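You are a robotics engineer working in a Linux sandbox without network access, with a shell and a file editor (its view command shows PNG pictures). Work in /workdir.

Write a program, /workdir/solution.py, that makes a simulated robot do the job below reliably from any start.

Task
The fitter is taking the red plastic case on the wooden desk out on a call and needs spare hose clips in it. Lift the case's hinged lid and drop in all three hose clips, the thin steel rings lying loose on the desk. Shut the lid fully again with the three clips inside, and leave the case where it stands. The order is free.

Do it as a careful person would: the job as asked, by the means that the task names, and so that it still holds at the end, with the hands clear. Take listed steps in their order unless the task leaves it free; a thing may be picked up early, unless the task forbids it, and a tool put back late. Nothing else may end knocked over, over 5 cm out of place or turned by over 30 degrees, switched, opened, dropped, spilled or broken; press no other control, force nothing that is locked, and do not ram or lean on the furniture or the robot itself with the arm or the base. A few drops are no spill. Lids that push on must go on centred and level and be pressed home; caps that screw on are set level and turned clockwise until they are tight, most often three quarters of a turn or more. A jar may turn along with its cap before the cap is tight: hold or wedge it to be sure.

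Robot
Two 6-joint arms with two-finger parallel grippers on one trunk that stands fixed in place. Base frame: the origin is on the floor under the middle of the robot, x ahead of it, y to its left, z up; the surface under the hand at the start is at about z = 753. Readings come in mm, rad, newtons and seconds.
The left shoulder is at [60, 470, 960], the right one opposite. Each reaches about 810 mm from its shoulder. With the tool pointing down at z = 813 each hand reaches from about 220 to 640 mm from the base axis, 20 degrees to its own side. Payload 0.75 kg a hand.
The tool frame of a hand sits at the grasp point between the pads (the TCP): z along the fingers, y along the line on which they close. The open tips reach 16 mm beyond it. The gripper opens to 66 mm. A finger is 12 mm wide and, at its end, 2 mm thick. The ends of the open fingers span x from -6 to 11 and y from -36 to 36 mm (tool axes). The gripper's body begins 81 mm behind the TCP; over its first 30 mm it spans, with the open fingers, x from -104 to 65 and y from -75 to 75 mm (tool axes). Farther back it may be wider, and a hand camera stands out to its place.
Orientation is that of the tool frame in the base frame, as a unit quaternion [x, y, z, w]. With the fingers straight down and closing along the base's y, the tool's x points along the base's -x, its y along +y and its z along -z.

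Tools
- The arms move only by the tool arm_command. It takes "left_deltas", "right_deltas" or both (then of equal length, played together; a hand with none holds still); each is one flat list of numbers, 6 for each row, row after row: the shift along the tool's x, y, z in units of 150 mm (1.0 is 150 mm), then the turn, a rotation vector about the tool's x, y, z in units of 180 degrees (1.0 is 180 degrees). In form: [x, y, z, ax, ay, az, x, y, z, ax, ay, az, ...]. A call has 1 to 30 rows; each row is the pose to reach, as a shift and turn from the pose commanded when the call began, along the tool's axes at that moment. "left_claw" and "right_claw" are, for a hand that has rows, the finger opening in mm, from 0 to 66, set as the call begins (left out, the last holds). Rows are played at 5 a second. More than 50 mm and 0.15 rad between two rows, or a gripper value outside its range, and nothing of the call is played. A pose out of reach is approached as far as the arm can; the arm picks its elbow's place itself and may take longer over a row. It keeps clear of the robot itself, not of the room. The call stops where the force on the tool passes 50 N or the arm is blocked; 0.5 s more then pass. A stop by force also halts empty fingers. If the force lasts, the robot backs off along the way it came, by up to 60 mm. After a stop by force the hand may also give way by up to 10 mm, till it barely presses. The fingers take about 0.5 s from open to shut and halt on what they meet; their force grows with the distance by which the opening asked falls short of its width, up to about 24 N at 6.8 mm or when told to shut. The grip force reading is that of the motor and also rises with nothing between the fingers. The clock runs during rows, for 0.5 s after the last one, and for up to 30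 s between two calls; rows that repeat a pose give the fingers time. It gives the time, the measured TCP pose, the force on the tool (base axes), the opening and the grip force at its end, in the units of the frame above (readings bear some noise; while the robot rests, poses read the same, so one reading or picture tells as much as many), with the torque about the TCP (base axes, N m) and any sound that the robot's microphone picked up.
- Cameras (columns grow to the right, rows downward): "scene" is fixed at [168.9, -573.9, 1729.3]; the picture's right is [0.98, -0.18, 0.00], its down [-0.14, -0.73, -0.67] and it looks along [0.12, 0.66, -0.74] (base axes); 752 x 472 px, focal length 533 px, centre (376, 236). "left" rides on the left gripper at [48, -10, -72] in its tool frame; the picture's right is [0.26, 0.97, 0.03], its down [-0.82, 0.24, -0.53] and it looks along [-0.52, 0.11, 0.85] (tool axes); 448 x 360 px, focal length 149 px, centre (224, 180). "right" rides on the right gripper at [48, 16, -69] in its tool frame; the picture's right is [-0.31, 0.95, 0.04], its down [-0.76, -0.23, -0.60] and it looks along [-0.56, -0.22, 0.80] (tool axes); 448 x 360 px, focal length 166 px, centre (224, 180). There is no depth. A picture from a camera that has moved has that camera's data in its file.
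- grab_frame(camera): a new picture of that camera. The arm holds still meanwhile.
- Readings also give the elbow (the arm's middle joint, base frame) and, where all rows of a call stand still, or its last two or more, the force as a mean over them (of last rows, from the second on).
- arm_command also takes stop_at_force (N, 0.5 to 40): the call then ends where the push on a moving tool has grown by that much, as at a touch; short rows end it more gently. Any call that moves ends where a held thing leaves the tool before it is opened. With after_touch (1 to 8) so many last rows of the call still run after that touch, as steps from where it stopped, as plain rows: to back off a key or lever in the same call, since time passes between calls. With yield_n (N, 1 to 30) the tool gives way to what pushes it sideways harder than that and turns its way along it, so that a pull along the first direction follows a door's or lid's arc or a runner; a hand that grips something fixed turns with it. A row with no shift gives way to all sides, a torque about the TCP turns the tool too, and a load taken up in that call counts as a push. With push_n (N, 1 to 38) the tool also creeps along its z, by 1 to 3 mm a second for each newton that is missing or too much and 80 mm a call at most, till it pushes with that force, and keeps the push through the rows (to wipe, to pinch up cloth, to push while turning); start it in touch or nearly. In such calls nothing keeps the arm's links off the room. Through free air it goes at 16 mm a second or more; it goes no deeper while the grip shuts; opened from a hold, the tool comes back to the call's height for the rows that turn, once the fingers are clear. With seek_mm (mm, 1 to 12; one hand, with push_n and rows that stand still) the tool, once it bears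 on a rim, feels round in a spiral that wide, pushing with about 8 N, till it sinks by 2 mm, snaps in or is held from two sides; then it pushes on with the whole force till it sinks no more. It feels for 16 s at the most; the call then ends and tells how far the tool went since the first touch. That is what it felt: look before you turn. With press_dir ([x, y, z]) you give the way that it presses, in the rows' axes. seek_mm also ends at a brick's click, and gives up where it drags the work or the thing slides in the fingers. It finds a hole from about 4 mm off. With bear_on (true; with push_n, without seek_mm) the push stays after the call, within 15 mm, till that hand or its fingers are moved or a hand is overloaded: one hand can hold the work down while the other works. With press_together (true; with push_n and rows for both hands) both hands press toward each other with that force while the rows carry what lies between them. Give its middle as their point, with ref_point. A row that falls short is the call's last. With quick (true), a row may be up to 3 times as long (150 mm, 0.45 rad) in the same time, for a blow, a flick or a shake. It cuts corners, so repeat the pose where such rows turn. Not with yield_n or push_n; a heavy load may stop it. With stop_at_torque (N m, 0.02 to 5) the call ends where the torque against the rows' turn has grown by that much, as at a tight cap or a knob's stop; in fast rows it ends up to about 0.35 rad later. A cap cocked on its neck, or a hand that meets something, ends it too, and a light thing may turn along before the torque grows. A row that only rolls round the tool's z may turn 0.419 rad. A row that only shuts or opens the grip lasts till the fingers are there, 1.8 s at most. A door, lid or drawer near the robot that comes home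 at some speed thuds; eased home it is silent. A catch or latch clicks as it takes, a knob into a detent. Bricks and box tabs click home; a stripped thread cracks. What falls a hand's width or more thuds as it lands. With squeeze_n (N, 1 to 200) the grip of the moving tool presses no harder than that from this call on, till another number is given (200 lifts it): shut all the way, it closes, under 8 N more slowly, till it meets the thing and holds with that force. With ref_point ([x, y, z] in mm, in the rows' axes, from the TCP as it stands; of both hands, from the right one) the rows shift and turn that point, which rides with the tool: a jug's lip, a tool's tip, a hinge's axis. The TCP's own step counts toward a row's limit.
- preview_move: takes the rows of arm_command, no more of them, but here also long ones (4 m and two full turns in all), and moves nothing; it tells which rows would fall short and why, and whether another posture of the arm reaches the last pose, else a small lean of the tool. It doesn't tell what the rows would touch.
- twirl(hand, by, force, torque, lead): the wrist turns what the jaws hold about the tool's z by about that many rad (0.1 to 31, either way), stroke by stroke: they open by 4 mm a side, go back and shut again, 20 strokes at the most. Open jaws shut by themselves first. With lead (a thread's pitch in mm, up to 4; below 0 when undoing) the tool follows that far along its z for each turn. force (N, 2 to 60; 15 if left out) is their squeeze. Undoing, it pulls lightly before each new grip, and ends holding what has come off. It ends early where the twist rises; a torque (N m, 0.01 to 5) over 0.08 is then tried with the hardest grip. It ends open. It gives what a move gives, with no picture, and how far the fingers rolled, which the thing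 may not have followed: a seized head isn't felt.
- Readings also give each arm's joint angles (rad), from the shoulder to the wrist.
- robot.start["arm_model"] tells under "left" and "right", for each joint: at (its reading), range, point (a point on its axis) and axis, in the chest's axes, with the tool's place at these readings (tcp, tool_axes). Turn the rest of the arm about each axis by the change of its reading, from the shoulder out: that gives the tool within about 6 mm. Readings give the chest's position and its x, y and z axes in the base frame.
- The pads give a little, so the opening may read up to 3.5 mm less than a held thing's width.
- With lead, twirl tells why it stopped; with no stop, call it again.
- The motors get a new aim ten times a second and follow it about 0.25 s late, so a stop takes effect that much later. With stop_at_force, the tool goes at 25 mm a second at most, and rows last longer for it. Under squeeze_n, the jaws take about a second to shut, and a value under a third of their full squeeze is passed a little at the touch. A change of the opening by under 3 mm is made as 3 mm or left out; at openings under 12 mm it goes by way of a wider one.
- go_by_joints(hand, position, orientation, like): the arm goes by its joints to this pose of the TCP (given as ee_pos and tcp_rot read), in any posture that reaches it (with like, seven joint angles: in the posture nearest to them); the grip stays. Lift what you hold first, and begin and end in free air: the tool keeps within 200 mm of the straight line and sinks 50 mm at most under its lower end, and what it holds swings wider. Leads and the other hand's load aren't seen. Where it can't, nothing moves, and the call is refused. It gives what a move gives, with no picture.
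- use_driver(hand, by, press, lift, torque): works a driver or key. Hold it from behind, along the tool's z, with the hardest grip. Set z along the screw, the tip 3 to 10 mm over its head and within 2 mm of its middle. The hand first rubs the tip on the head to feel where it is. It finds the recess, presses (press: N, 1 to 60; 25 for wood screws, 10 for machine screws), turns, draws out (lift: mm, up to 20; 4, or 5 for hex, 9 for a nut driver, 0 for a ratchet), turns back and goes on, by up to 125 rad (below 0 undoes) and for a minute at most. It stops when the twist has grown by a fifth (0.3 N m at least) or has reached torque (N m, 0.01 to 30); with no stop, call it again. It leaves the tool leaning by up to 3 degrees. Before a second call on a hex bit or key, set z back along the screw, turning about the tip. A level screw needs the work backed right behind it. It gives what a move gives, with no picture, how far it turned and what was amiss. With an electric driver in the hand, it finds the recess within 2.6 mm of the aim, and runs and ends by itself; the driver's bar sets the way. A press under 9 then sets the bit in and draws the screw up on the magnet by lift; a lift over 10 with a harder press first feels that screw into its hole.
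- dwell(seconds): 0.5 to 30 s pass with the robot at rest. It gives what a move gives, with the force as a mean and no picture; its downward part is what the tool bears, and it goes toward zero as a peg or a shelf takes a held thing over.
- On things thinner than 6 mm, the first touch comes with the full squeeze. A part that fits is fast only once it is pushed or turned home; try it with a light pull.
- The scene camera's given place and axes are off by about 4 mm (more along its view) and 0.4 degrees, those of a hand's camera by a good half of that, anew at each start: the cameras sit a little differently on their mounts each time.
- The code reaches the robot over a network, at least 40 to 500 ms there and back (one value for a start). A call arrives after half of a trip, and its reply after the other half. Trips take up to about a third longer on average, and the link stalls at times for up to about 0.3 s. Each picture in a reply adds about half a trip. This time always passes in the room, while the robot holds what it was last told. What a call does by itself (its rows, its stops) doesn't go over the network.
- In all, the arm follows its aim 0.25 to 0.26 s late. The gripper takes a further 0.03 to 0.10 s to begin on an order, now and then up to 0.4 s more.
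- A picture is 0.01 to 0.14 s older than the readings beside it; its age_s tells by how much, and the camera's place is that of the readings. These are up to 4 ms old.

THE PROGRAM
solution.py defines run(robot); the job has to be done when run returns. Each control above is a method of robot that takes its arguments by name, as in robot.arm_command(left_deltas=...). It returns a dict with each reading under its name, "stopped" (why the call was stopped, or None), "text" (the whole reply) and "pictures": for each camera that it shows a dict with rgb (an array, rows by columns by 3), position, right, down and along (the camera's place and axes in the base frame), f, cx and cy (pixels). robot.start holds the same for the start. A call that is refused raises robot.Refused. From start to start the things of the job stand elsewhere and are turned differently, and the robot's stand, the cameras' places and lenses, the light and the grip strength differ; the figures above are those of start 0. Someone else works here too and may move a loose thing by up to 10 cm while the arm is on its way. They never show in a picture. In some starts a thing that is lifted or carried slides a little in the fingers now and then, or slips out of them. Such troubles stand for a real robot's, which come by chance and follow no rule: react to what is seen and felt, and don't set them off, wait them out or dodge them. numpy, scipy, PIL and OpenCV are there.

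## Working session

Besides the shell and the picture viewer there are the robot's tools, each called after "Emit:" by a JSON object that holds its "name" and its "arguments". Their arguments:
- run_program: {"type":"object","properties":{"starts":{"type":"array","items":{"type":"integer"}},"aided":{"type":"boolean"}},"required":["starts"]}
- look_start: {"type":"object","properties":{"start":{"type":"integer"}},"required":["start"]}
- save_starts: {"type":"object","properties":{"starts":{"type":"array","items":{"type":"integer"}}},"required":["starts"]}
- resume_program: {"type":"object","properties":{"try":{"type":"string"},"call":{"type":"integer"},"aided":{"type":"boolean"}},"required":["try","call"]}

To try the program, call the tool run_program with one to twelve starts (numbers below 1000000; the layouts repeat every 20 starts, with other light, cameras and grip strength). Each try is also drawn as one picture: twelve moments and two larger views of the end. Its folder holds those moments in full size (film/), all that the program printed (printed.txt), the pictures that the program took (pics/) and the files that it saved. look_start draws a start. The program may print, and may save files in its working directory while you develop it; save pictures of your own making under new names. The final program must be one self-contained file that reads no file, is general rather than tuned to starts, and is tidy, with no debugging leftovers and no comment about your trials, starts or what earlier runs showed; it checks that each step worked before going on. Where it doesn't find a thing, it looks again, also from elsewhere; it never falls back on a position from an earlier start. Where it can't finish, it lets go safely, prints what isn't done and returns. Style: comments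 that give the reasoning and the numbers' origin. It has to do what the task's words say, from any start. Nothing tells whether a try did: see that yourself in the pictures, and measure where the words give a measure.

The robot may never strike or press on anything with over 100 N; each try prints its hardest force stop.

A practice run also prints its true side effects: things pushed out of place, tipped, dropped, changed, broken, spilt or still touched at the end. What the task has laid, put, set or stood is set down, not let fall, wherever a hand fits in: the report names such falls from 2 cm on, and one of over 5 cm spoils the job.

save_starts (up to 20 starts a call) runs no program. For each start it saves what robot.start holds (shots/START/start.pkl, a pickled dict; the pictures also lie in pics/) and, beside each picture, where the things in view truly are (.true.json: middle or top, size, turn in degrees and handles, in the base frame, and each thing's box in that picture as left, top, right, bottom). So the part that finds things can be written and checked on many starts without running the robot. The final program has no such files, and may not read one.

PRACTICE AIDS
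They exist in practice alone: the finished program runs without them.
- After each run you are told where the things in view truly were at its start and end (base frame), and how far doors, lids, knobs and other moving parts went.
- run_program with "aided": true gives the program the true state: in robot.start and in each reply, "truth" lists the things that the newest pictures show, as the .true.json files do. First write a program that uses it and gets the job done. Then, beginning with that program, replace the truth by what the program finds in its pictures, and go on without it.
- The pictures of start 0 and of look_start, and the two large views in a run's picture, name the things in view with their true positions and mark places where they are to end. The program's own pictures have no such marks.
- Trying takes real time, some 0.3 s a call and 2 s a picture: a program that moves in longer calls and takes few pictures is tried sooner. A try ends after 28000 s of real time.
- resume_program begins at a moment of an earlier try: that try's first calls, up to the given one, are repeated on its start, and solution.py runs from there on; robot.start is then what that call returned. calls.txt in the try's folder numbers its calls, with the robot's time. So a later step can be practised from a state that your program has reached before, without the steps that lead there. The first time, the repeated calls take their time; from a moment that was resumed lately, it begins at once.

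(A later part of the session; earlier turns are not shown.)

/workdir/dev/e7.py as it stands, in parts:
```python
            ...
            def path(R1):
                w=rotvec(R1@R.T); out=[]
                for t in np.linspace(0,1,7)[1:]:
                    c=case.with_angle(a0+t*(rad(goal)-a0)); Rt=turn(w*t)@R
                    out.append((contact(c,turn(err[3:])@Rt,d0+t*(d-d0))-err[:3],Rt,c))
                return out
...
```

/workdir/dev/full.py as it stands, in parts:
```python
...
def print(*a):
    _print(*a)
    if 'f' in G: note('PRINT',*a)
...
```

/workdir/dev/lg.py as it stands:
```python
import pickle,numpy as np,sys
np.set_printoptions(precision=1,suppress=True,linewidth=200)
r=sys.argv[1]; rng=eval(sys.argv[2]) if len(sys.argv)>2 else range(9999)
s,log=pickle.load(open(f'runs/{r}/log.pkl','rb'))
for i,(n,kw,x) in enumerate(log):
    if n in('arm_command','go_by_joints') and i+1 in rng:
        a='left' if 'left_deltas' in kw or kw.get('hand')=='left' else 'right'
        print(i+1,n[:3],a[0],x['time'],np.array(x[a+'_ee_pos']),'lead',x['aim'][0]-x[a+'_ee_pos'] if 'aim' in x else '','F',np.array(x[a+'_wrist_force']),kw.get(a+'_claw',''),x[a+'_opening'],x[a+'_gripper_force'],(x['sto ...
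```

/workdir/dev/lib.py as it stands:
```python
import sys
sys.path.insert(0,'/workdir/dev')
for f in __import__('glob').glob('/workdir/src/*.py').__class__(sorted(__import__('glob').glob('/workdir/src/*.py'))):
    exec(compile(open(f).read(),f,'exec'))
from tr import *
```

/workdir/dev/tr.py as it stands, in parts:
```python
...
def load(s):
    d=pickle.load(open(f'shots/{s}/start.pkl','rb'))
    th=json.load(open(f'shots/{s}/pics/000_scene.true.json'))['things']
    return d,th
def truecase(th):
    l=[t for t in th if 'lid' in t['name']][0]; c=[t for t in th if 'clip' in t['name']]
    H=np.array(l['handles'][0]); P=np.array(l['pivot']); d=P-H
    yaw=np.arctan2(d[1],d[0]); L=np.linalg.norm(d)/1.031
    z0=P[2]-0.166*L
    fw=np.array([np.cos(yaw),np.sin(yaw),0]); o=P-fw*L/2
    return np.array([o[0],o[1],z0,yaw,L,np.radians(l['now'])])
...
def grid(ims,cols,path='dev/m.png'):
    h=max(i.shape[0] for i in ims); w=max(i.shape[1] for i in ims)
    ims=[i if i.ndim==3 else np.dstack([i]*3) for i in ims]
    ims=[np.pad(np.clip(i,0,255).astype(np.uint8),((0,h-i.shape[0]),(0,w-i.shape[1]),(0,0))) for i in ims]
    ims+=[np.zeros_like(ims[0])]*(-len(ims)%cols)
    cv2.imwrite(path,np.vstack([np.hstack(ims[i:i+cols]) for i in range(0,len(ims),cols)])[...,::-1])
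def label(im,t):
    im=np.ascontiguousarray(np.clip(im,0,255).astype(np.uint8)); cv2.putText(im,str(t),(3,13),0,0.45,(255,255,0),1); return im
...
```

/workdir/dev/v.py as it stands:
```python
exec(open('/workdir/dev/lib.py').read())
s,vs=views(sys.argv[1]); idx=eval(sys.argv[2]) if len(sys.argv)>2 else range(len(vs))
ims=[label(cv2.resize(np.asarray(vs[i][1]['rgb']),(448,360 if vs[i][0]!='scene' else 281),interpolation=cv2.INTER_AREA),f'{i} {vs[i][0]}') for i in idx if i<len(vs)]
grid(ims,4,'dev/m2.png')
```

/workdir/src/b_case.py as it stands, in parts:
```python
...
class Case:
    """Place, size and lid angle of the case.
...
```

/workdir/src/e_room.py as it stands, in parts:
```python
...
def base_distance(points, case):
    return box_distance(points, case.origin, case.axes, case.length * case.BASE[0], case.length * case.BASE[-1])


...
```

```bash
cd /workdir; for s in 204 210 211 212; do echo == $s; cat runs/029_start$s/notes.txt | cut -c1-150; done
```

```text
== 204
8 l 0.74 a10.4 err [-8.8 11.9 13.6] [-1.3 -3.5  5.3] F [ 2. -0.  5.] [-3.  0. -4.]
10 l 0.90 a11.2 err [13.7 13.3 12.7] [-1.  -1.9  4.5] F [-11.   4.   6.] [-3.  1. -5.]
12 l 0.93 a11.9 err [16.6 14.2 15.1] [-0.8 -0.6  4.7] F [ 12.  -2. -11.] [-3.  0. -5.]
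17 l 0.85 a55.0 err [19.3 14.3 23.6] [-4.1 -0.4  2.2] F [21. -3. -3.] [-4. -0. -4.]
20 follow 0.86 [ 0.1  0.3 -0.  -0.2 -0.  -3. ]
21 rings [486. 328.] r20 0.73; [ 410. -192.] r15 0.69;
24 ring 140 [493.7 337.1 760.9] [8.2 9.5 0. ] r19.3/19.6 sc0.91
26 ring 70 [490.3 330.4 760.9] [-3.4 -6.7  0. ] r18.7/19.3 sc0.93
28 ring 26 [495.8 325.8 748.4] [ 0.2 -4.9  0. ] r20.7/20.3 sc0.86
38 dies 0.80 [-4.1  7.7  0.7] [-1.9  1.6 -0.4]
45 rings [468. 108.] r20 0.76; [ 410. -192.] r15 0.69;
48 ring 140 [ 408.5 -220.9  760.9] [ -1.  -28.7   0. ] r14.4/15.4 sc0.88
50 ring 70 [ 407.4 -217.3  760.9] [-1.1  3.6  0. ] r13.9/14.4 sc0.87
52 ring 26 [ 414.7 -210.3  749.3] [3.5 3.8 0. ] r15.0/15.0 sc0.89
56 PRINT the fingers have lost the clip; looking again
61 follow 0.86 [ 0.  0. -0. -0. -0.  0.]
62 rings [ 419. -184.] r15 0.78; [468. 108.] r20 0.76;
65 ring 140 [ 420.4 -214.3  760.9] [  1.8 -29.8   0. ] r14.7/15.3 sc0.89
67 ring 70 [ 421.  -211.5  760.9] [0.6 2.8 0. ] r14.1/14.7 sc0.80
69 PRINT a clip is no longer where it was seen; looking again
73 follow 0.87 [ 0.  0. -0. -0. -0. -0.]
74 rings [ 419. -184.] r15 0.78; [468. 108.] r20 0.76;
77 ring 140 [ 417.6 -211.9  760.9] [ -1.  -27.4   0. ] r14.6/15.3 sc0.84
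79 ring 70 [ 416.1 -206.3  760.9] [-1.5  5.6  0. ] r14.0/14.6 sc0.81
81 ring 26 [ 426.1 -204.4  745.3] [4.3 3.7 0. ] r15.7/15.5 sc0.83
86 PRINT the fingers have lost the clip; looking again
91 follow 0.86 [-0.1 -0.  -0.   0.  -0.   0. ]
92 rings [ 432. -181.] r15 0.80; [468. 108.] r20 0.76;
95 rings [ 437. -211.] r15 0.84;
98 ring 140 [ 428.4 -209.6  760.9] [-8.8  1.6  0. ] r14.2/14.9 sc0.79
100 ring 70 [ 430.1 -205.7  760.9] [1.7 3.9 0. ] r13.9/14.2 sc0.87
102 ring 26 [ 435.9 -200.5  752.4] [2.8 3.  0. ] r14.5/14.8 sc0.88
107 PRINT the fingers have lost the clip; looking again
112 follow 0.86 [ 0. -0. -0. -0. -0. -0.]
113 rings [468. 108.] r20 0.76; [ 446. -181.] r15 0.71;
116 ring 140 [ 445.2 -206.5  760.8] [ -0.6 -25.9   0. ] r14.7/15.2 sc0.86
118 ring 70 [ 444.5 -201.3  760.8] [-0.7  5.2  0. ] r14.0/14.7 sc0.83
120 ring 26 [ 455.1 -199.8  744.1] [4.4 3.6 0. ] r16.1/15.7 sc0.92
128 dies 0.82 [-8.3 21.1 11.8] [ 1.7  0.4 -2.3]
135 rings [469. 107.] r20 0.76; [473.   5.] r15 0.58;
138 rings [463. -26.] r15 0.51;
141 ring 140 [417.8  28.8 760.8] [-44.9  54.7   0. ] r16.7/14.5 sc0.56
142 PRINT a clip is out of reach; looking again
143 follow 0.88 [ 0.6 -0.9 -0.   0.3 -0.  -0. ]
144 rings [469. 107.] r20 0.74; [473.   5.] r15 0.61;
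147 rings
150 rings
153 rings [ 558. -144.] r23 0.83; [458.  63.] r18 0.77;
156 ring 140 [ 557.5 -142.8  760.8] [-0.8  1.3  0. ] r23.0/23.3 sc0.77
158 ring 70 [ 559.  -139.9  760.8] [1.5 2.9 0. ] r22.0/23.0 sc0.70
160 ring 26 [ 577.2 -127.5  738.9] [8.7 4.2 0. ] r25.1/25.5 sc0.66
162 PRINT the right arm was held up; looking again
167 follow 0.88 [-0.1 -0.  -0.  -0.  -0.   0. ]
168 rings [469. 107.] r20 0.74; [473.   5.] r15 0.61;
171 rings
174 rings
177 rings [ 559. -144.] r23 0.82; [459.  62.] r18 0.76;
180 ring 140 [ 562.5 -142.6  760.8] [4.  1.4 0. ] r23.2/23.4 sc0.81
182 ring 70 [ 565.9 -139.6  760.8] [3.3 3.1 0. ] r22.6/23.2 sc0.80
184 ring 26 [ 569.9 -126.9  746.1] [3.7 5.  0. ] r25.3/24.9 sc0.68
184 PRINT the inside of the case is out of reach; looking again
188 follow 0.87 [ 0.  0. -0.  0. -0.  0.]
189 rings [469. 107.] r20 0.74; [473.   5.] r15 0.60;
192 rings
195 rings
198 rings [ 558. -144.] r23 0.83; [459.  63.] r17 0.75;
201 ring 140 [ 558.5 -139.5  760.8] [0.2 4.6 0. ] r23.5/23.3 sc0.84
203 ring 70 [ 561.1 -133.6  760.8] [2.6 5.9 0. ] r22.8/23.5 sc0.87
205 ring 26 [ 572.9 -130.7  745.2] [5.6 4.3 0. ] r26.0/25.2 sc0.74
205 PRINT the inside of the case is out of reach; looking again
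209 follow 0.88 [ 0.1 -0.  -0.  -0.  -0.  -0. ]
210 rings [469. 107.] r20 0.74; [473.   5.] r15 0.60;
213 rings [462. -26.] r14 0.51;
216 rings
219 rings [ 558. -144.] r23 0.84; [458.  63.] r18 0.77;
222 rings [489. 132.] r16 0.66;
225 rings
228 rings
231 rings [ 545. -147.] r23 0.71;
234 rings
237 dies 0.97 [-8.2 16.5 10.8] [ 4.9 -0.5 -2.4]
237 rings [469. 109.] r20 0.84; [475.  11.] r13 0.62;
240 dies 0.96 [0.6 9.8 2.5] [-2.   1.2  0.7]
240 rings [470. 110.] r20 0.77;
243 l 0.68 a53.9 err [ 6.7 12.3 29. ] [-3.  -2.7  2.4] F [-8. -1. -6.] [11.  2.  7.]
245 l 0.70 a54.0 err [10.4 13.8 26.8] [-3.5 -1.9  1.9] F [-19.   3.   0.] [11.  1.  8.]
247 l 0.74 a53.7 err [ 5.9 12.2 29.7] [-3.2 -2.6  2.1] F [22. -3. -3.] [11.  1.  7.]
250 l 0.92 a14.7 err [18.3 17.4 17.9] [-1.3  0.1  4.3] F [ 4. -0.  7.] [10.  1.  7.]
256 l 0.99 a4.7 err [-6.9  3.6 -2.7] [-2.9  2.  -1.5] F [ 20. -21.   6.] [11.  1.  8.]
258 PRINT    >> 258 heard: click
265 l 0.80 a0.0 err [-8.  10.3  6.3] [-0.4 -3.8  6.1] F [-11.  -0.   8.] [11.  1.  7.]
267 PRINT Not done: only 2 of the 3 clips were seen in the case
== 210
8 l 0.96 a9.8 err [-19.8 -17.5  -8.9] [ 2.7  0.6 -2.8] F [3. 0. 6.] [-0.  2.  7.]
10 l 0.95 a8.7 err [-24.4 -23.6 -12.6] [ 2.9  0.5 -2.9] F [-10.   5.   6.] [-0.  1.  6.]
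12 l 0.95 a10.0 err [-23.4 -20.2  -7.6] [ 2.4  1.1 -3.1] F [-10.   7.   6.] [0. 1. 7.]
17 l 0.84 a52.9 err [-26.   -7.2 -12.4] [ 0.7 -0.   2.3] F [18. -3. -2.] [-0.  2.  7.]
20 follow 0.93 [ 6.4 -1.3 -0.  -0.5 -0.  -0.3]
21 rings [ 544. -313.] r26 0.87; [ 425. -141.] r16 0.77;
24 ring 140 [ 545.1 -309.   760.9] [1.3 3.9 0. ] r25.4/25.5 sc0.90
26 ring 70 [ 549.  -310.   760.9] [ 3.9 -1.   0. ] r25.2/25.4 sc0.89
28 ring 26 [ 553.6 -309.   756.8] [3.1 0.2 0. ] r25.9/25.9 sc0.85
37 dies 0.86 [-13.   -0.8   1.2] [ 2.6 -2.5  0.1]
44 rings [454. -10.] r25 0.78; [ 425. -141.] r16 0.76; [469. 309.] r13 0.50;
47 ring 140 [ 428.1 -143.2  760.9] [ 3.1 -1.8  0. ] r15.3/15.7 sc0.90
49 ring 70 [ 431.6 -141.8  760.9] [3.4 1.4 0. ] r15.1/15.3 sc0.92
51 ring 26 [ 437.  -140.2  755.7] [3.3 1.1 0. ] r15.6/15.6 sc0.90
56 PRINT the fingers have lost the clip; looking again
61 follow 0.93 [ 0.2 -0.  -0.   0.  -0.  -0.1]
62 rings [ 440. -144.] r16 0.83; [454. -10.] r25 0.78;
65 ring 140 [ 443.3 -146.4  760.9] [ 3. -2.  0.] r15.3/15.6 sc0.91
67 ring 70 [ 447.7 -145.3  760.9] [4.4 1.1 0. ] r15.0/15.3 sc0.95
69 ring 26 [ 451.7 -139.1  752.2] [2.7 2.5 0. ] r16.0/15.9 sc0.81
77 dies 0.95 [-9.3  2.2 -0.3] [ 2.3 -2.6  0.2]
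84 rings [454. -11.] r26 0.79; [469. 309.] r13 0.51;
87 PRINT a clip is no longer where it was seen; looking again
91 follow 0.92 [-0.   0.1 -0.  -0.  -0.  -0. ]
92 rings [454. -11.] r26 0.79;
95 rings [469. -60.] r12 0.51;
98 rings [457. 401.] r20 0.82;
101 ring 140 [466.4 397.7 760.9] [ 9.5 -3.3  0. ] r20.5/20.2 sc0.79
103 ring 70 [469.1 401.1 760.9] [2.7 3.4 0. ] r20.1/20.5 sc0.91
105 ring 26 [478.  405.4 750.7] [4.2 2.4 0. ] r22.1/21.5 sc0.87
113 dies 0.82 [-10.7 -22.6  -0.1] [-0.  -3.4 -1.8]
122 dies 0.93 [-11.7  -1.4   5.7] [ 2.5 -2.   0.1]
122 rings [449.  41.] r20 0.87; [457. -14.] r25 0.76; [468. -55.] r15 0.57;
125 l 0.98 a54.9 err [ -5.8 -18.4  -8. ] [ 3.   1.3 -0.5] F [19. -2. -2.] [13.  1.  1.]
127 l 0.81 a54.0 err [-10.9 -21.1 -11.2] [3.1 0.7 0.1] F [-14.   3.   1.] [13.  1.  0.]
129 l 0.79 a53.2 err [-14.1 -21.3 -12.9] [3.  0.3 0.2] F [-17.   5.  -1.] [13.  1.  1.]
132 l 0.95 a14.5 err [-24.6 -23.7 -14.7] [ 3.5 -0.8 -2. ] F [ 3. -1.  5.] [11.  1.  1.]
138 l 1.00 a8.4 err [ -7.5 -20.7  -2.3] [-0.1 -2.8  0.1] F [ 21. -28.   8.] [12.  1.  0.]
144 PRINT    >> 144 heard: click
151 l 0.98 a0.0 err [-27.4 -13.3 -10.8] [ 2.2  0.3 -3.8] F [-8.  4.  8.] [12.  1.  1.]
153 PRINT The clips are in the case and its lid is shut.
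== 211
8 l 0.95 a0.0 err [-11.7  -0.5  -4. ] [-0.8  2.8 -1.5] F [-5.  4.  7.] [-4.  1. -6.]
11 r 0.94 a0.0 err [-22.7   9.6  -5.2] [0.7 1.9 4.1] F [-6.  3.  6.] [-6. -7.  9.]
13 r 0.85 a0.0 err [-23.4  11.4  -5.8] [0.9 1.7 4.1] F [-6.  4.  7.] [-6. -7. 11.]
15 r 0.81 a0.0 err [-23.9  13.2  -5.4] [0.4 1.9 3.8] F [-7.  3.  6.] [ -8. -10.   9.]
18 l 0.95 a0.0 err [-9.1  2.1 -3.7] [-0.6  2.8 -1.9] F [-8.  4.  6.] [  9.   8. -26.]
20 l 0.97 a0.0 err [-7.8  3.3 -5.2] [ 0.3  2.1 -0.8] F [-9.  9.  4.] [  8.   8. -25.]
22 l 0.97 a0.0 err [-8.3  3.3 -5.4] [ 0.4  2.2 -0.8] F [-8.  6.  5.] [  9.  10. -24.]
24 l 0.97 a0.0 err [-9.7  7.8 -4.9] [ 0.3  2.2 -1.2] F [-10.  14.  15.] [  8.   4. -22.]
26 l 0.96 a2.7 err [-9.6  8.4 -3.8] [ 0.3  2.4 -1.3] F [-10.  13.  14.] [  7.   4. -20.]
28 l 0.91 a4.4 err [-5.2 13.8 -0.1] [-0.5  3.6 -1.8] F [11. -9. -8.] [  7.   3. -18.]
30 l 0.94 a3.8 err [-8.8 10.1  0.3] [-0.9  3.4 -2.9] F [ 3. -3.  6.] [  6.   4. -18.]
32 l 0.91 a3.1 err [-10.5   7.5  -2.2] [-0.7  2.8 -2.5] F [-8.  6.  6.] [  7.   5. -16.]
41 l 0.73 a54.5 err [-11.3   8.4  10.2] [ 2.5  2.3 -1.6] F [20. -6. -2.] [  1.   1. -10.]
44 follow 0.76 [ 2.8 -6.2  0.   0.6  0.  -1.5]
45 rings [575. 343.] r22 0.74; [ 401. -278.] r28 0.58; [ 624. -275.] r12 0.54; [ 361. -218.] r17 0.52; [769. 303.] r32 0.50;
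48 ring 140 [583.4 335.1 761.3] [ 8.2 -7.7  0. ] r22.2/22.1 sc0.89
50 ring 70 [583.5 338.9 761.3] [0.1 3.8 0. ] r22.4/22.2 sc0.86
52 ring 26 [578.4 337.8 766.6] [-1.4  0.3  0. ] r21.0/21.6 sc0.85
61 dies 0.79 [-4.4  9.3 -6.1] [-0.1 -0.6  1. ]
68 rings [451.  21.] r22 0.78; [ 401. -278.] r28 0.58; [ 623. -275.] r12 0.54; [ 361. -218.] r17 0.51;
71 ring 140 [ 406.6 -272.4  761.3] [5.5 5.7 0. ] r27.5/27.6 sc0.87
73 ring 70 [ 409.6 -277.1  761.3] [ 3.1 -4.7  0. ] r27.5/27.5 sc0.83
75 ring 26 [ 410.8 -278.9  761.7] [ 1.3 -1.7  0. ] r27.9/27.5 sc0.87
85 dies 0.77 [-3.8  8.3 -3.2] [-2.5 -1.6 -1.2]
92 rings [450.  22.] r22 0.62; [ 361. -218.] r17 0.58; [ 623. -275.] r12 0.51;
95 ring 140 [ 364.5 -214.9  761.3] [3.1 2.8 0. ] r16.5/16.9 sc0.91
97 ring 70 [ 367.8 -218.6  761.3] [ 3.3 -3.7  0. ] r16.6/16.5 sc0.89
99 ring 26 [ 368.  -221.4  766. ] [ 1.7 -1.7  0. ] r16.2/16.1 sc0.83
110 dies 1.00 [-2.1  6.8 -2.5] [-2.6 -0.7  0.1]
119 dies 0.92 [-6.8 12.1 -3.8] [-2.4 -0.7 -0.3]
119 rings [449.  27.] r21 0.62; [458. -64.] r17 0.61;
122 dies 0.96 [-4.2  5.  -9.3] [ 1.2 -0.   1.1]
122 rings [450.  26.] r21 0.73;
123 rings [451.  19.] r23 0.64; [ 623. -275.] r12 0.57; [769. 303.] r33 0.50;
126 rings
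129 rings
132 rings
135 rings
138 rings
141 rings
144 rings
147 rings
150 dies 0.92 [-6.1  7.7 -2.8] [-1.4 -0.4 -0.1]
150 rings [450.  27.] r21 0.62; [458. -66.] r17 0.56;
153 dies 0.97 [-4.5  5.1 -9. ] [1.3 0.  1.1]
153 rings [449.  26.] r21 0.74;
156 l 0.76 a51.3 err [-19.2  14.2 -11.5] [-1.4  3.1  2.1] F [ 1.  1. -9.] [  0.   1. -10.]
158 l 0.64 a52.5 err [-10.    0.1  -9.5] [ 1.7  3.7 -0.3] F [-19.   7.  -2.] [  2.   0. -10.]
160 l 0.77 a51.0 err [-15.2  12.1  -8.7] [-0.9  2.   0.9] F [22. -5. -2.] [  1.   1. -10.]
163 l 0.96 a14.1 err [-15.4  -5.1 -13.7] [ 1.9  1.  -1.2] F [ 5. -0.  6.] [ 1.  1. -9.]
169 l 1.00 a9.1 err [-5.9  6.  -9.1] [ 2.1 -1.3  2.9] F [ 21. -28.   7.] [ 0.  0. -9.]
172 PRINT    >> 172 heard: click
179 l 0.93 a0.0 err [-12.3  -0.4  -4. ] [-0.7  2.8 -1.6] F [-5.  3.  6.] [  1.   0. -10.]
181 PRINT Not done: only 2 of the 3 clips were seen in the case
== 212
8 r 0.92 a7.7 err [-13.5   5.6  -6.3] [-1.2  1.3  3.2] F [12. -1. 10.] [4. 2. 7.]
10 r 0.90 a8.0 err [-14.4   7.7  -3.7] [-1.3  2.1  3.5] F [12. -2.  9.] [-6. -8.  8.]
12 r 0.90 a6.7 err [-15.7  11.8  -9.1] [-2.   1.1  3.2] F [12. -2. 10.] [ -7. -10.   7.]
17 r 0.90 a53.4 err [-27.7 -10.1 -10. ] [ 2.  -0.8 -5. ] F [12. -2. 10.] [15.  8. -2.]
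20 follow 0.78 [ 2.8 -0.1 -0.   0.4 -0.   0.5]
21 rings [396. 241.] r20 0.88; [ 359. -159.] r15 0.83; [ 447. -164.] r25 0.71;
24 ring 140 [390.3 246.  760.9] [-5.8  4.9  0. ] r20.1/20.2 sc0.86
26 ring 70 [392.5 245.3 760.9] [ 2.2 -0.8  0. ] r20.0/20.1 sc0.82
28 ring 26 [394.3 244.9 759.9] [ 1.5 -0.1  0. ] r20.2/20.2 sc0.71
39 dies 0.73 [ 1.  -8.5  1.6] [-0.1 -1.6 -0.9]
46 rings [ 359. -159.] r16 0.84; [478.  82.] r20 0.83; [ 447. -164.] r25 0.73;
49 ring 140 [ 348.8 -158.5  760.9] [-10.2   1.    0. ] r15.3/15.5 sc0.94
51 ring 70 [ 352.8 -161.7  760.9] [ 3.9 -3.3  0. ] r15.1/15.3 sc0.87
53 ring 26 [ 357.4 -161.8  757.4] [ 3.6 -1.   0. ] r16.2/15.5 sc0.78
65 dies 1.00 [2.9 4.6 3. ] [-0.8 -2.4  0.6]
72 rings [439. -20.] r15 0.85; [478.  81.] r20 0.79; [ 447. -164.] r25 0.72;
75 ring 140 [ 437.5 -162.   760.9] [-9.1  2.   0. ] r25.2/25.2 sc0.93
77 ring 70 [ 441.7 -166.   760.9] [ 4.2 -4.   0. ] r25.0/25.2 sc0.87
79 ring 26 [ 445.  -166.4  758.5] [ 2.4 -0.9  0. ] r25.7/25.4 sc0.88
89 dies 0.85 [-1.1  8.6  1.3] [-0.5 -3.4 -0.7]
98 dies 0.97 [-1.2 -1.8  2.3] [-2.3 -2.6 -0.8]
98 rings [476.  81.] r20 0.85; [460.  26.] r25 0.82;
99 rings [439. -23.] r15 0.82; [478.  81.] r20 0.79; [462.  26.] r25 0.78;
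102 rings
105 rings
108 rings
111 rings [468.  78.] r21 0.92;
114 rings
117 rings
120 rings
123 rings
126 dies 0.97 [ 2.2 -0.7  3.2] [-2.3 -1.8 -1.1]
126 rings [461.  26.] r25 0.84; [477.  82.] r20 0.83; [437. -24.] r15 0.81;
129 r 0.70 a54.1 err [-13.8 -12.2  -8.5] [ 1.   0.2 -1.4] F [12. -2.  6.] [12.  4. -4.]
131 r 0.81 a54.9 err [-3.5  6.3 -6.9] [-2.4  1.2  0.8] F [12. -2.  6.] [-16.  -8.  -2.]
133 r 0.81 a56.9 err [ 4.3  6.3 -2.7] [-2.6  2.5  1.1] F [11. -0.  6.] [18.  7. -2.]
136 sight failed 0.56
136 PRINT the case is not where it was seen before; looking again
140 follow 1.00 [ -0.3  -0.2  -0.   -0.   -0.  -41.2]
143 r 0.96 a12.5 err [-13.3   6.6  -8.3] [-1.7  0.8  2.7] F [11. -1.  6.] [4. 1. 6.]
145 r 0.93 a13.8 err [-12.9   6.2  -1.4] [-1.4  2.1  3.4] F [11. -2.  5.] [-8. -9.  6.]
147 r 0.94 a13.6 err [-13.2   7.8  -2. ] [-1.6  2.1  3.3] F [11. -1.  6.] [ -8. -10.   4.]
150 r 0.91 a13.6 err [-13.8   8.9  -2.4] [-1.5  1.8  3.2] F [11. -1.  5.] [3. 2. 5.]
156 l 1.00 a6.5 err [ 0.5 -2.6 -1.6] [-2.  -1.6 -0.5] F [ 18. -19.   4.] [ 1.  1. -8.]
159 PRINT    >> 159 heard: click
166 r 0.91 a0.0 err [-18.6   9.7  -7.5] [-0.8  1.2  3.3] F [-2.  0. -1.] [-7. -8.  9.]
168 PRINT The clips are in the case and its lid is shut.
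```

```bash
cd /workdir && python dev/lg.py 029_start204 'list(range(46,58))+list(range(78,88))+list(range(99,108))+list(range(117,128))+list(range(155,164))'; python dev/lg.py 029_start210 'list(range(46,58))+list(range(66,77))'; python - <<'E'
import pickle
s,log=pickle.load(open('runs/029_start204/log.pkl','rb'))
print(log[161][2]['text'])
k=0
for i,(n,kw,r) in enumerate(log):
    if n=='grab_frame': print((k,i+1),end=' '); k+=1
E
cat dev/tr.py
```

```text
46 go_ r 86.8 [ 410.6 -213.7  931.1] lead  F [-10.8  -9.2  -1.6]  66.0 0.1 
47 arm r 88.2 [ 411.8 -209.   901.8] lead [-0.1  0.1  1.2] F [1.8 0.2 4.8] 66.0 66.0 0.1 
49 arm r 90.8 [ 410.6 -237.5  834.3] lead [ 0.9 -0.6  1.4] F [3.3 1.8 4.9] 66.0 66.0 0.1 
51 arm r 93.2 [ 415.1 -230.1  780.8] lead [3.2 3.4 3.2] F [-7.6 -5.4  4.7] 66.0 66.0 0.1 
53 arm r 97.7 [ 414.8 -230.1  780.3] lead [3.5 3.4 3.7] F [-11.1  -8.8   4.1] 30.284826911625842 30.1 0.0 
54 arm r 100.0 [ 429.8 -218.8  768.8] lead [ 0.5  1.8 -5.1] F [-10.8  -8.5  15.8]  29.8 0.1 
55 arm r 101.2 [ 429.2 -219.1  768.7] lead [4.1 3.8 8.6] F [-3.8 -3.4  1. ]  29.8 0.1 
56 arm r 103.3 [ 428.5 -218.2  768.9] lead [4.8 2.9 8.4] F [2.1 1.9 0.6] 0.0 0.0 25.6 
57 arm r 105.3 [ 428.4 -218.7  768.9] lead [4.9 3.4 8.4] F [-6.1 -4.1 -0.9] 20.0 20.1 0.0 
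78 arm r 137.7 [ 405.5 -222.1  836. ] lead [ 0.9 -1.   1.1] F [2.5 3.2 5.8] 66.0 65.7 0.1 
80 arm r 140.1 [ 409.5 -218.9  776.3] lead [ 2.8 -0.1  2.9] F [1.3 1.3 5.7] 66.0 65.7 0.1 
82 arm r 144.8 [ 409.8 -218.7  775.8] lead [ 2.5 -0.3  3.4] F [3.1 2.9 4.4] 30.769528146345547 30.7 0.1 
83 arm r 146.9 [ 422.9 -216.1  766.8] lead [ 2.1 -2.9 -4.5] F [-13.7  -7.1  12.3]  30.4 0.0 
84 arm r 147.9 [ 424.3 -215.9  766.7] lead [ 1.9 -3.6 -6.9] F [-12.5  -5.5  17.6]  30.4 0.0 
85 arm r 149.2 [ 424.5 -215.9  766.4] lead [5.2 0.8 8.9] F [1.3 1.  2.1]  30.7 0.1 
86 arm r 151.3 [ 425.5 -215.6  768.2] lead [4.2 0.5 7.1] F [ 1.2  1.  -0.1] 0.0 0.0 26.7 
87 arm r 153.1 [ 425.1 -216.5  768.2] lead [4.6 1.4 7.1] F [-5.4 -2.3  0.8] 20.0 20.1 0.1 
99 arm r 173.4 [ 430.3 -226.3  834.2] lead [-0.7  1.3  1. ] F [3.  1.  5.7] 66.0 65.7 0.0 
101 arm r 175.8 [ 433.9 -220.4  781.4] lead [4.3 3.8 5.5] F [-10.8  -8.3   4.2] 66.0 65.7 0.1 
103 arm r 180.2 [ 434.8 -219.1  781.5] lead [3.4 2.5 5.4] F [-4.1 -2.7  4.2] 30.048802731022178 29.8 0.1 
104 arm r 182.5 [ 450.6 -208.7  768.5] lead [ 1.3  2.1 -2.4] F [-11.4  -8.6  13.6]  29.8 0.3 
105 arm r 183.5 [ 452.  -207.7  768.6] lead [ 0.9  1.8 -5. ] F [-11.4  -8.1  14.1]  29.8 0.1 
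106 arm r 184.8 [ 452.3 -207.4  768.4] lead [ 3.7  3.7 11.1] F [-2.4 -1.9  0.2]  29.8 0.0 
107 arm r 186.9 [ 451.2 -207.1  769.1] lead [ 4.8  3.4 10.4] F [-5.  -3.7 -0.3] 0.0 0.0 25.4 
117 arm r 204.4 [ 433.1 -217.9  832.4] lead [ 1.3 -1.   3. ] F [2.3 2.5 5. ] 66.0 65.7 0.1 
119 arm r 206.7 [ 437.2 -216.2  773.6] lead [5.3 2.4 5.5] F [-13.   -6.8   4.6] 66.0 65.7 0.0 
121 arm r 211.4 [ 438.1 -215.3  773.7] lead [4.4 1.5 5.4] F [-6.7 -4.2  4.6] 30.837262791902205 30.7 0.0 
122 arm r 213.2 [ 447.5 -215.6  760.8] lead [6.6 2.7 5. ] F [-12.5  -7.5   4.9]  30.7 0.0 
123 arm r 214.3 [ 448.3 -215.6  759.3] lead [6.9 2.2 4. ] F [-16.7  -9.8   9.4]  31.3 1.6 
124 arm r 215.3 [ 448.5 -215.3  759.3] lead [7.9 1.4 1.5] F [-21.2 -11.2  13.5]  31.6 3.2 
125 arm r 216.6 [ 447.5 -216.2  759.1] lead [ 8.7  3.8 16.2] F [-5.3 -2.9 -4. ]  30.7 0.1 
126 arm r 218.6 [ 447.9 -216.7  759.1] lead [ 8.3  4.3 16.2] F [-5.4 -3.7 -0.1] 0.0 2.8 32.8 
127 arm r 225.1 [458.6   8.3 844.2] lead [1.4 4.7 9.3] F [-16.1 -23.4  -0.4]  2.8 33.4 
155 arm r 280.0 [ 550.  -177.1  904.7] lead [-0.1  1.7  4.3] F [0.4 0.5 4.8] 66.0 66.0 0.2 
157 arm r 282.6 [ 557.1 -171.2  837.9] lead [-0.8  2.2  2.8] F [4.2 2.5 5.5] 66.0 66.0 0.0 
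159 arm r 285.1 [ 573.1 -157.2  772.1] lead [4.6 3.9 9.2] F [-20.9 -13.4   5.1] 66.0 66.0 0.0 
161 arm r 288.4 [ 573.7 -156.   771.9] lead [4.  2.7 9.4] F [-23.1 -15.2   2.9] 34.0 34.1 0.0 
162 arm r 290.7 [ 592.3 -148.6  758. ] lead [0. 0. 0.] F [-32.2 -17.9  12.9]  33.8 0.2 
163 arm r 292.5 [ 592.9 -148.3  757.8] lead [-0.6 -0.3  0.2] F [-31.9 -19.   10.2] 33.8 34.1 0.1 
46 arm r 86.4 [ 421.6 -158.6  904.5] lead [-0.6  0.9  2.1] F [2.1 1.9 6.2] 66.0 66.0 0.0 
48 arm r 89.1 [ 423.1 -160.4  836. ] lead [1.8 0.2 2. ] F [0.8 1.  5. ] 66.0 66.0 0.1 
50 arm r 91.7 [ 427.2 -159.2  785.1] lead [6.4 2.8 6.2] F [-11.3  -7.9   3.8] 66.0 66.0 0.0 
52 arm r 98.2 [ 427.2 -159.2  784.6] lead [6.4 2.8 6.7] F [-12.1  -9.9   4.6] 31.488115374484465 30.9 0.1 
53 arm r 100.3 [ 445.8 -152.1  775.3] lead [ 2.6 -0.4 -3.2] F [-11.2  -8.3  12.3]  30.9 0.0 
54 arm r 101.4 [ 446.9 -151.4  775. ] lead [ 2.8 -0.8 -5.4] F [-11.3  -7.6  14.7]  30.9 0.0 
55 arm r 102.8 [ 447.  -151.2  774.8] lead [ 4.5  1.4 10.6] F [-1.7 -0.4  0.9]  31.1 0.1 
56 arm r 104.8 [ 447.4 -151.9  775.8] lead [4.1 2.1 9.6] F [-0.6 -0.3  0.2] 0.0 0.0 18.9 
57 arm r 107.0 [ 447.4 -152.   775.8] lead [4.1 2.2 9.6] F [ 2.9  2.4 -0.4] 20.0 20.1 0.1 
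66 arm r 123.8 [ 428.7 -156.7  834.8] lead [ 2.3 -0.6  2.1] F [2.2 2.9 5.3] 66.0 66.0 0.1 
68 arm r 126.3 [ 433.  -154.   780.6] lead [5.5 3.2 6. ] F [-12.   -9.5   4.4] 66.0 66.0 0.1 
70 arm r 130.4 [ 433.3 -153.6  780.9] lead [5.2 2.8 5.7] F [-12.4  -9.8   3.8] 31.86750688450063 32.0 0.0 
71 arm r 132.5 [ 435.4 -141.6  765.2] lead [3.7 5.6 4.2] F [-13.4 -13.1   6. ]  32.5 1.2 
72 arm r 133.6 [ 435.9 -141.6  765.1] lead [3.  6.9 1.8] F [-16.9 -17.4  10.9]  33.2 2.7 
73 arm r 134.8 [ 436.5 -141.2  765. ] lead [ 2.2  7.7 -0.6] F [-19.7 -20.   14.7]  33.8 4.4 
74 arm r 136.2 [ 436.6 -140.4  765.6] lead [ 5.3  5.7 14.3] F [-8.8 -6.2 -1.3]  32.0 0.1 
75 arm r 138.3 [ 436.6 -140.3  765.6] lead [ 5.3  5.6 14.3] F [-4.9 -4.1 -0.1] 0.0 10.7 25.1 
76 arm r 141.7 [444.7 -51.7 843.8] lead [2.5 4.2 8.9] F [-12.8 -16.4   1. ]  10.7 24.8 
time: 290.7
left_ee_pos: [297.9, 580.4, 994.2]
left_tcp_rot: [-0.214, 0.977, -0.001, -0.01]
left_wrist_force: [12.4, 5.0, 0.6]
left_moment: [0.09, -0.36, 0.0]
left_opening: 66.0
left_gripper_force: 0.1
left_joint angles: [-0.433, -0.278, 0.0, 2.087, -0.002, 1.354, -0.002]
left_elbow: [37.0, 459.1, 1265.1]
right_ee_pos: [592.3, -148.6, 758.0]
right_tcp_rot: [-0.282, 0.957, 0.02, 0.063]
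right_wrist_force: [-32.2, -17.9, 12.9]
right_moment: [-0.11, 0.02, -0.21]
right_opening: 33.8
right_gripper_force: 0.2
right_joint angles: [0.541, 1.197, 0.0, 0.567, 0.007, 1.244, -0.035]
right_elbow: [317.9, -315.1, 1014.2]
right hand out of reach, approached as far as the arm can: row 7 (row 7: joint 2 at its end (1 is at the shoulder); short by 4.0 mm and 0.0 rad)
right joints allow a turn about the tool's z of: [2.967, -2.967]
chest position: [-0.4, 0.1, 960.1]
chest axes: [[1.0, 0.0, 0.0003], [0.0, 1.0, 0.0], [-0.0003, 0.0, 1.0]]
(0, 1) (1, 3) (2, 5) (3, 8) (4, 10) (5, 12) (6, 17) (7, 20) (8, 21) (9, 24) (10, 26) (11, 28) (12, 38) (13, 45) (14, 48) (15, 50) (16, 52) (17, 61) (18, 62) (19, 65) (20, 67) (21, 69) (22, 73) (23, 74) (24, 77) (25, 79) (26, 81) (27, 91) (28, 92) (29, 94) (30, 98) (31, 100) (32, 102) (33, 112) (34, 113) (35, 116) (36, 118) (37, 120) (38, 128) (39, 135) (40, 137) (41, 141) (42, 143) (43, 144) (44, 146) (45, 149) (46, 152) (47, 156) (48, 158) (49, 160) (50, 167) (51, 168) (52, 170) (53, 173) (54, 176) (55, 180) (56, 182) (57, 184) (58, 188) (59, 189) (60, 191) (61, 194) (62, 197) (63, 201) (64, 203) (65, 205) (66, 209) (67, 210) (68, 212) (69, 215) (70, 218) (71, 221) (72, 224) (73, 227) (74, 230) (75, 233) (76, 236) (77, 239) (78, 243) (79, 245) (80, 247) (81, 250) (82, 256) (83, 265) import pickle,json,numpy as np,cv2
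from scipy.spatial.transform import Rotation as Rot
np.set_printoptions(precision=2, suppress=True, linewidth=180)
def proj(p,X):
    d=np.asarray(X,float)-p['position']; z=d@p['along']
    return np.stack([p['cx']+p['f']*(d@p['right'])/z,p['cy']+p['f']*(d@p['down'])/z],-1)
def load(s):
    d=pickle.load(open(f'shots/{s}/start.pkl','rb'))
    th=json.load(open(f'shots/{s}/pics/000_scene.true.json'))['things']
    return d,th
def truecase(th):
    l=[t for t in th if 'lid' in t['name']][0]; c=[t for t in th if 'clip' in t['name']]
    H=np.array(l['handles'][0]); P=np.array(l['pivot']); d=P-H
    yaw=np.arctan2(d[1],d[0]); L=np.linalg.norm(d)/1.031
    z0=P[2]-0.166*L
    fw=np.array([np.cos(yaw),np.sin(yaw),0]); o=P-fw*L/2
    return np.array([o[0],o[1],z0,yaw,L,np.radians(l['now'])])
def draw_case(case,view,k=2):
    im=cv2.resize(view.rgb.astype(np.uint8),None,fx=k,fy=k,interpolation=cv2.INTER_CUBIC)
    pts,ol,n=case.outline(view); px=view.project(case.place(pts,ol)); ok=view.shows(px)
    for p,o in zip(px,ok): cv2.circle(im,tuple(np.clip(((p+.5)*k),-1e4,1e4).astype(int)),1,(0,255,0) if o else (0,0,255),-1)
    return im
def grid(ims,cols,path='dev/m.png'):
    h=max(i.shape[0] for i in ims); w=max(i.shape[1] for i in ims)
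    ims=[i if i.ndim==3 else np.dstack([i]*3) for i in ims]
    ims=[np.pad(np.clip(i,0,255).astype(np.uint8),((0,h-i.shape[0]),(0,w-i.shape[1]),(0,0))) for i in ims]
    ims+=[np.zeros_like(ims[0])]*(-len(ims)%cols)
    cv2.imwrite(path,np.vstack([np.hstack(ims[i:i+cols]) for i in range(0,len(ims),cols)])[...,::-1])
def label(im,t):
    im=np.ascontiguousarray(np.clip(im,0,255).astype(np.uint8)); cv2.putText(im,str(t),(3,13),0,0.45,(255,255,0),1); return im
def views(run,cam=None):
    s,log=pickle.load(open(f'runs/{run}/log.pkl','rb')); rd=dict(s); out=[]; th=s.get('truth')
    for i,(n,kw,r) in enumerate(log):
        rd.update({k:v for k,v in r.items() if k!='pictures'})
        if n=='grab_frame' and (cam is None or kw['camera']==cam):
            c=kw['camera']; pic=r['pictures'][c]
            hand=None if c=='scene' else (np.array(rd[c+'_ee_pos']),Rot.from_quat(rd[c+'_tcp_rot']).as_matrix(),rd[c+'_opening'])
            out.append((c,pic,hand,r.get('truth')))
    return s,out
```

```bash
cd /workdir && python dev/v.py 029_start204 '[14,15,16,21,24,25,26,32,37,47,48,49]'
```

```text
(no output)
```

View /workdir/dev/m2.png

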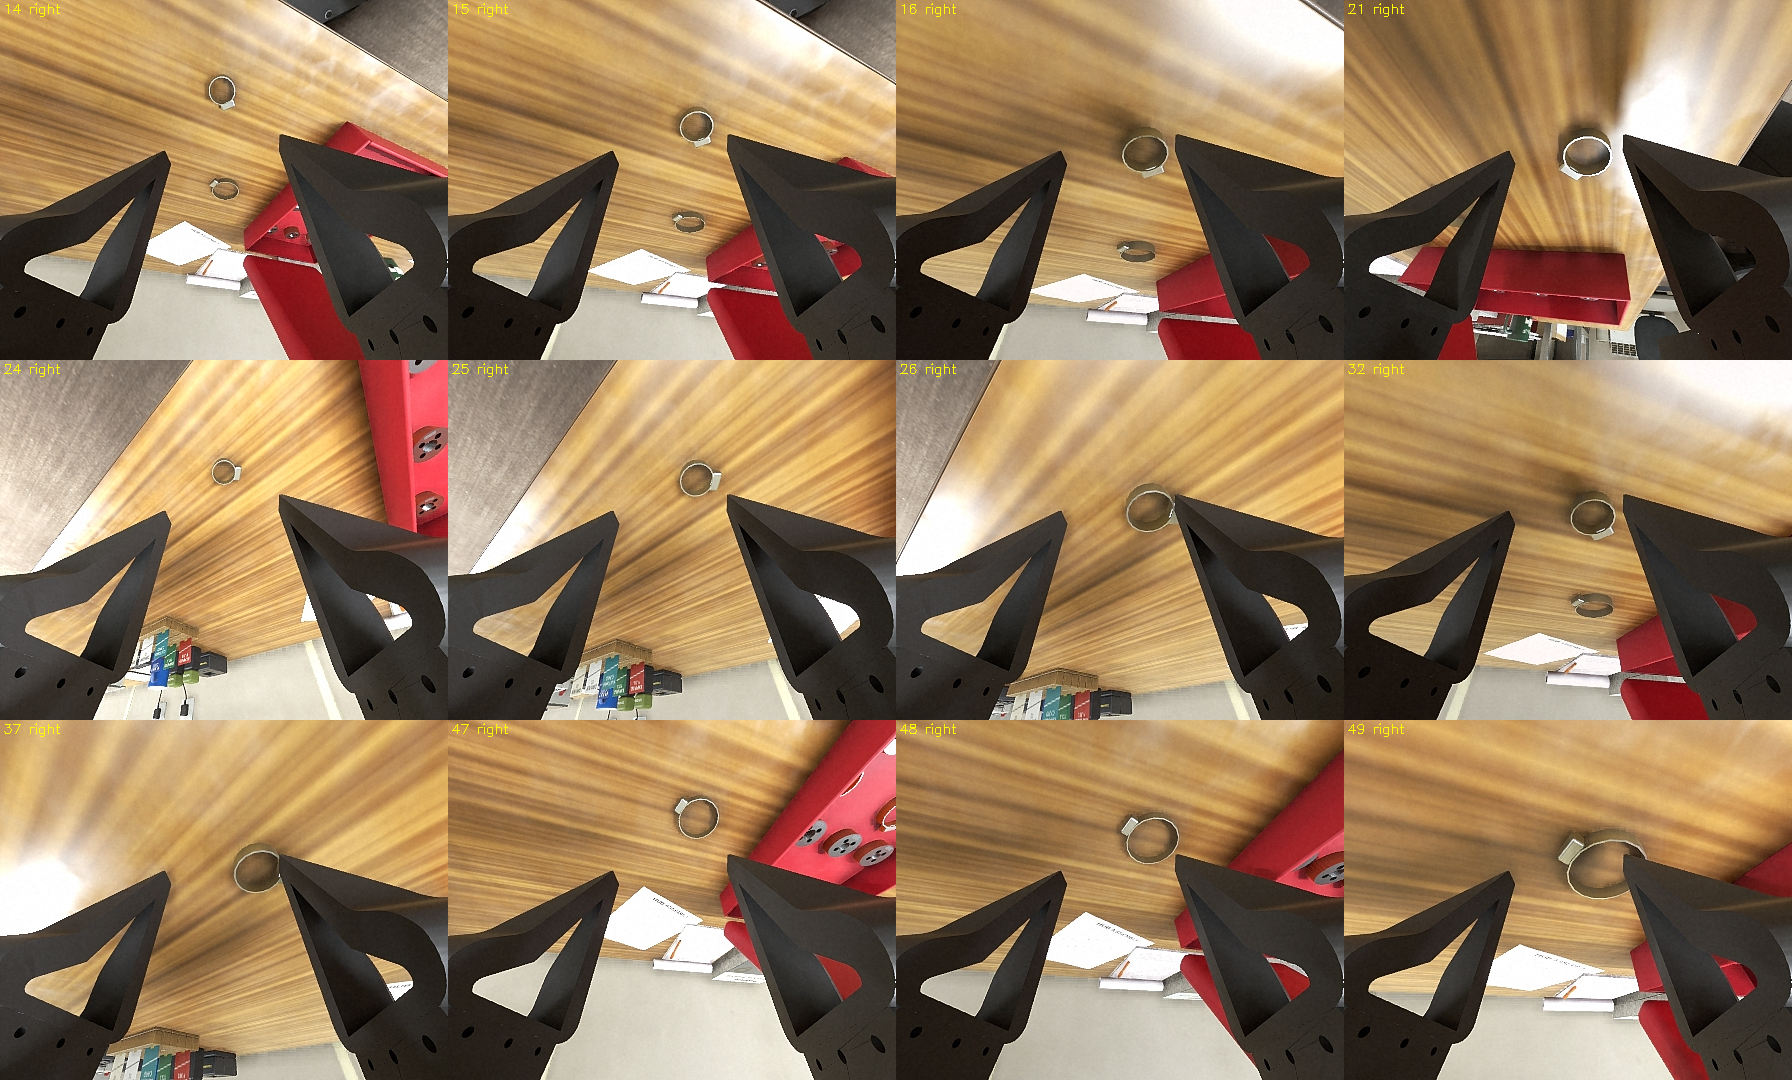

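```bash
cd /workdir && cat > dev/vc.py <<'E'
# view pictures by call number
import sys,pickle; sys.path.insert(0,'dev')
from tr import *
ims=[]
k=float(sys.argv[1])
for run,idx in zip(sys.argv[2::2],sys.argv[3::2]):
    s,log=pickle.load(open(f'runs/{run}/log.pkl','rb'))
    for i in eval('['+idx+']'):
        n,kw,r=log[i-1]; im=np.asarray(r['pictures'][kw['camera']]['rgb'])
        ims.append(label(cv2.resize(im,None,fx=k,fy=k,interpolation=cv2.INTER_CUBIC),f'{run} {i}'))
grid(ims,max(1,min(len(ims),int(1900/max(i.shape[1] for i in ims)))),'dev/m2.png')
E
python dev/vc.py 1.4 029_start211 119,122,150 029_start212 98,136 029_start204 137; python - <<'E'
import pickle,glob,sys
exec(open('dev/lib.py').read())
d,th=load(0)
for j in d['arm_model']['right']['joints'] if isinstance(d['arm_model']['right'],dict) and 'joints' in d['arm_model']['right'] else d['arm_model']['right']: print(j)
for s in range(20):
    d,th=load(s)
    try: c=Case(truecase(th))
    except: continue
    print(s,[round(base_distance(np.array([t['middle']]),c)) for t in th if 'clip' in t['name']],end='; ')
E
```

```text
at
range
point
axis
slides
tcp
tool_axesTraceback (most recent call last):
  File "/workdir/dev/vc.py", line 9, in <module>
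    n,kw,r=log[i-1]; im=np.asarray(r['pictures'][kw['camera']]['rgb'])
                                                 ~~^^^^^^^^^^
KeyError: 'camera'
Traceback (most recent call last):
  File "<stdin>", line 9, in <module>
KeyError: 'middle'
```

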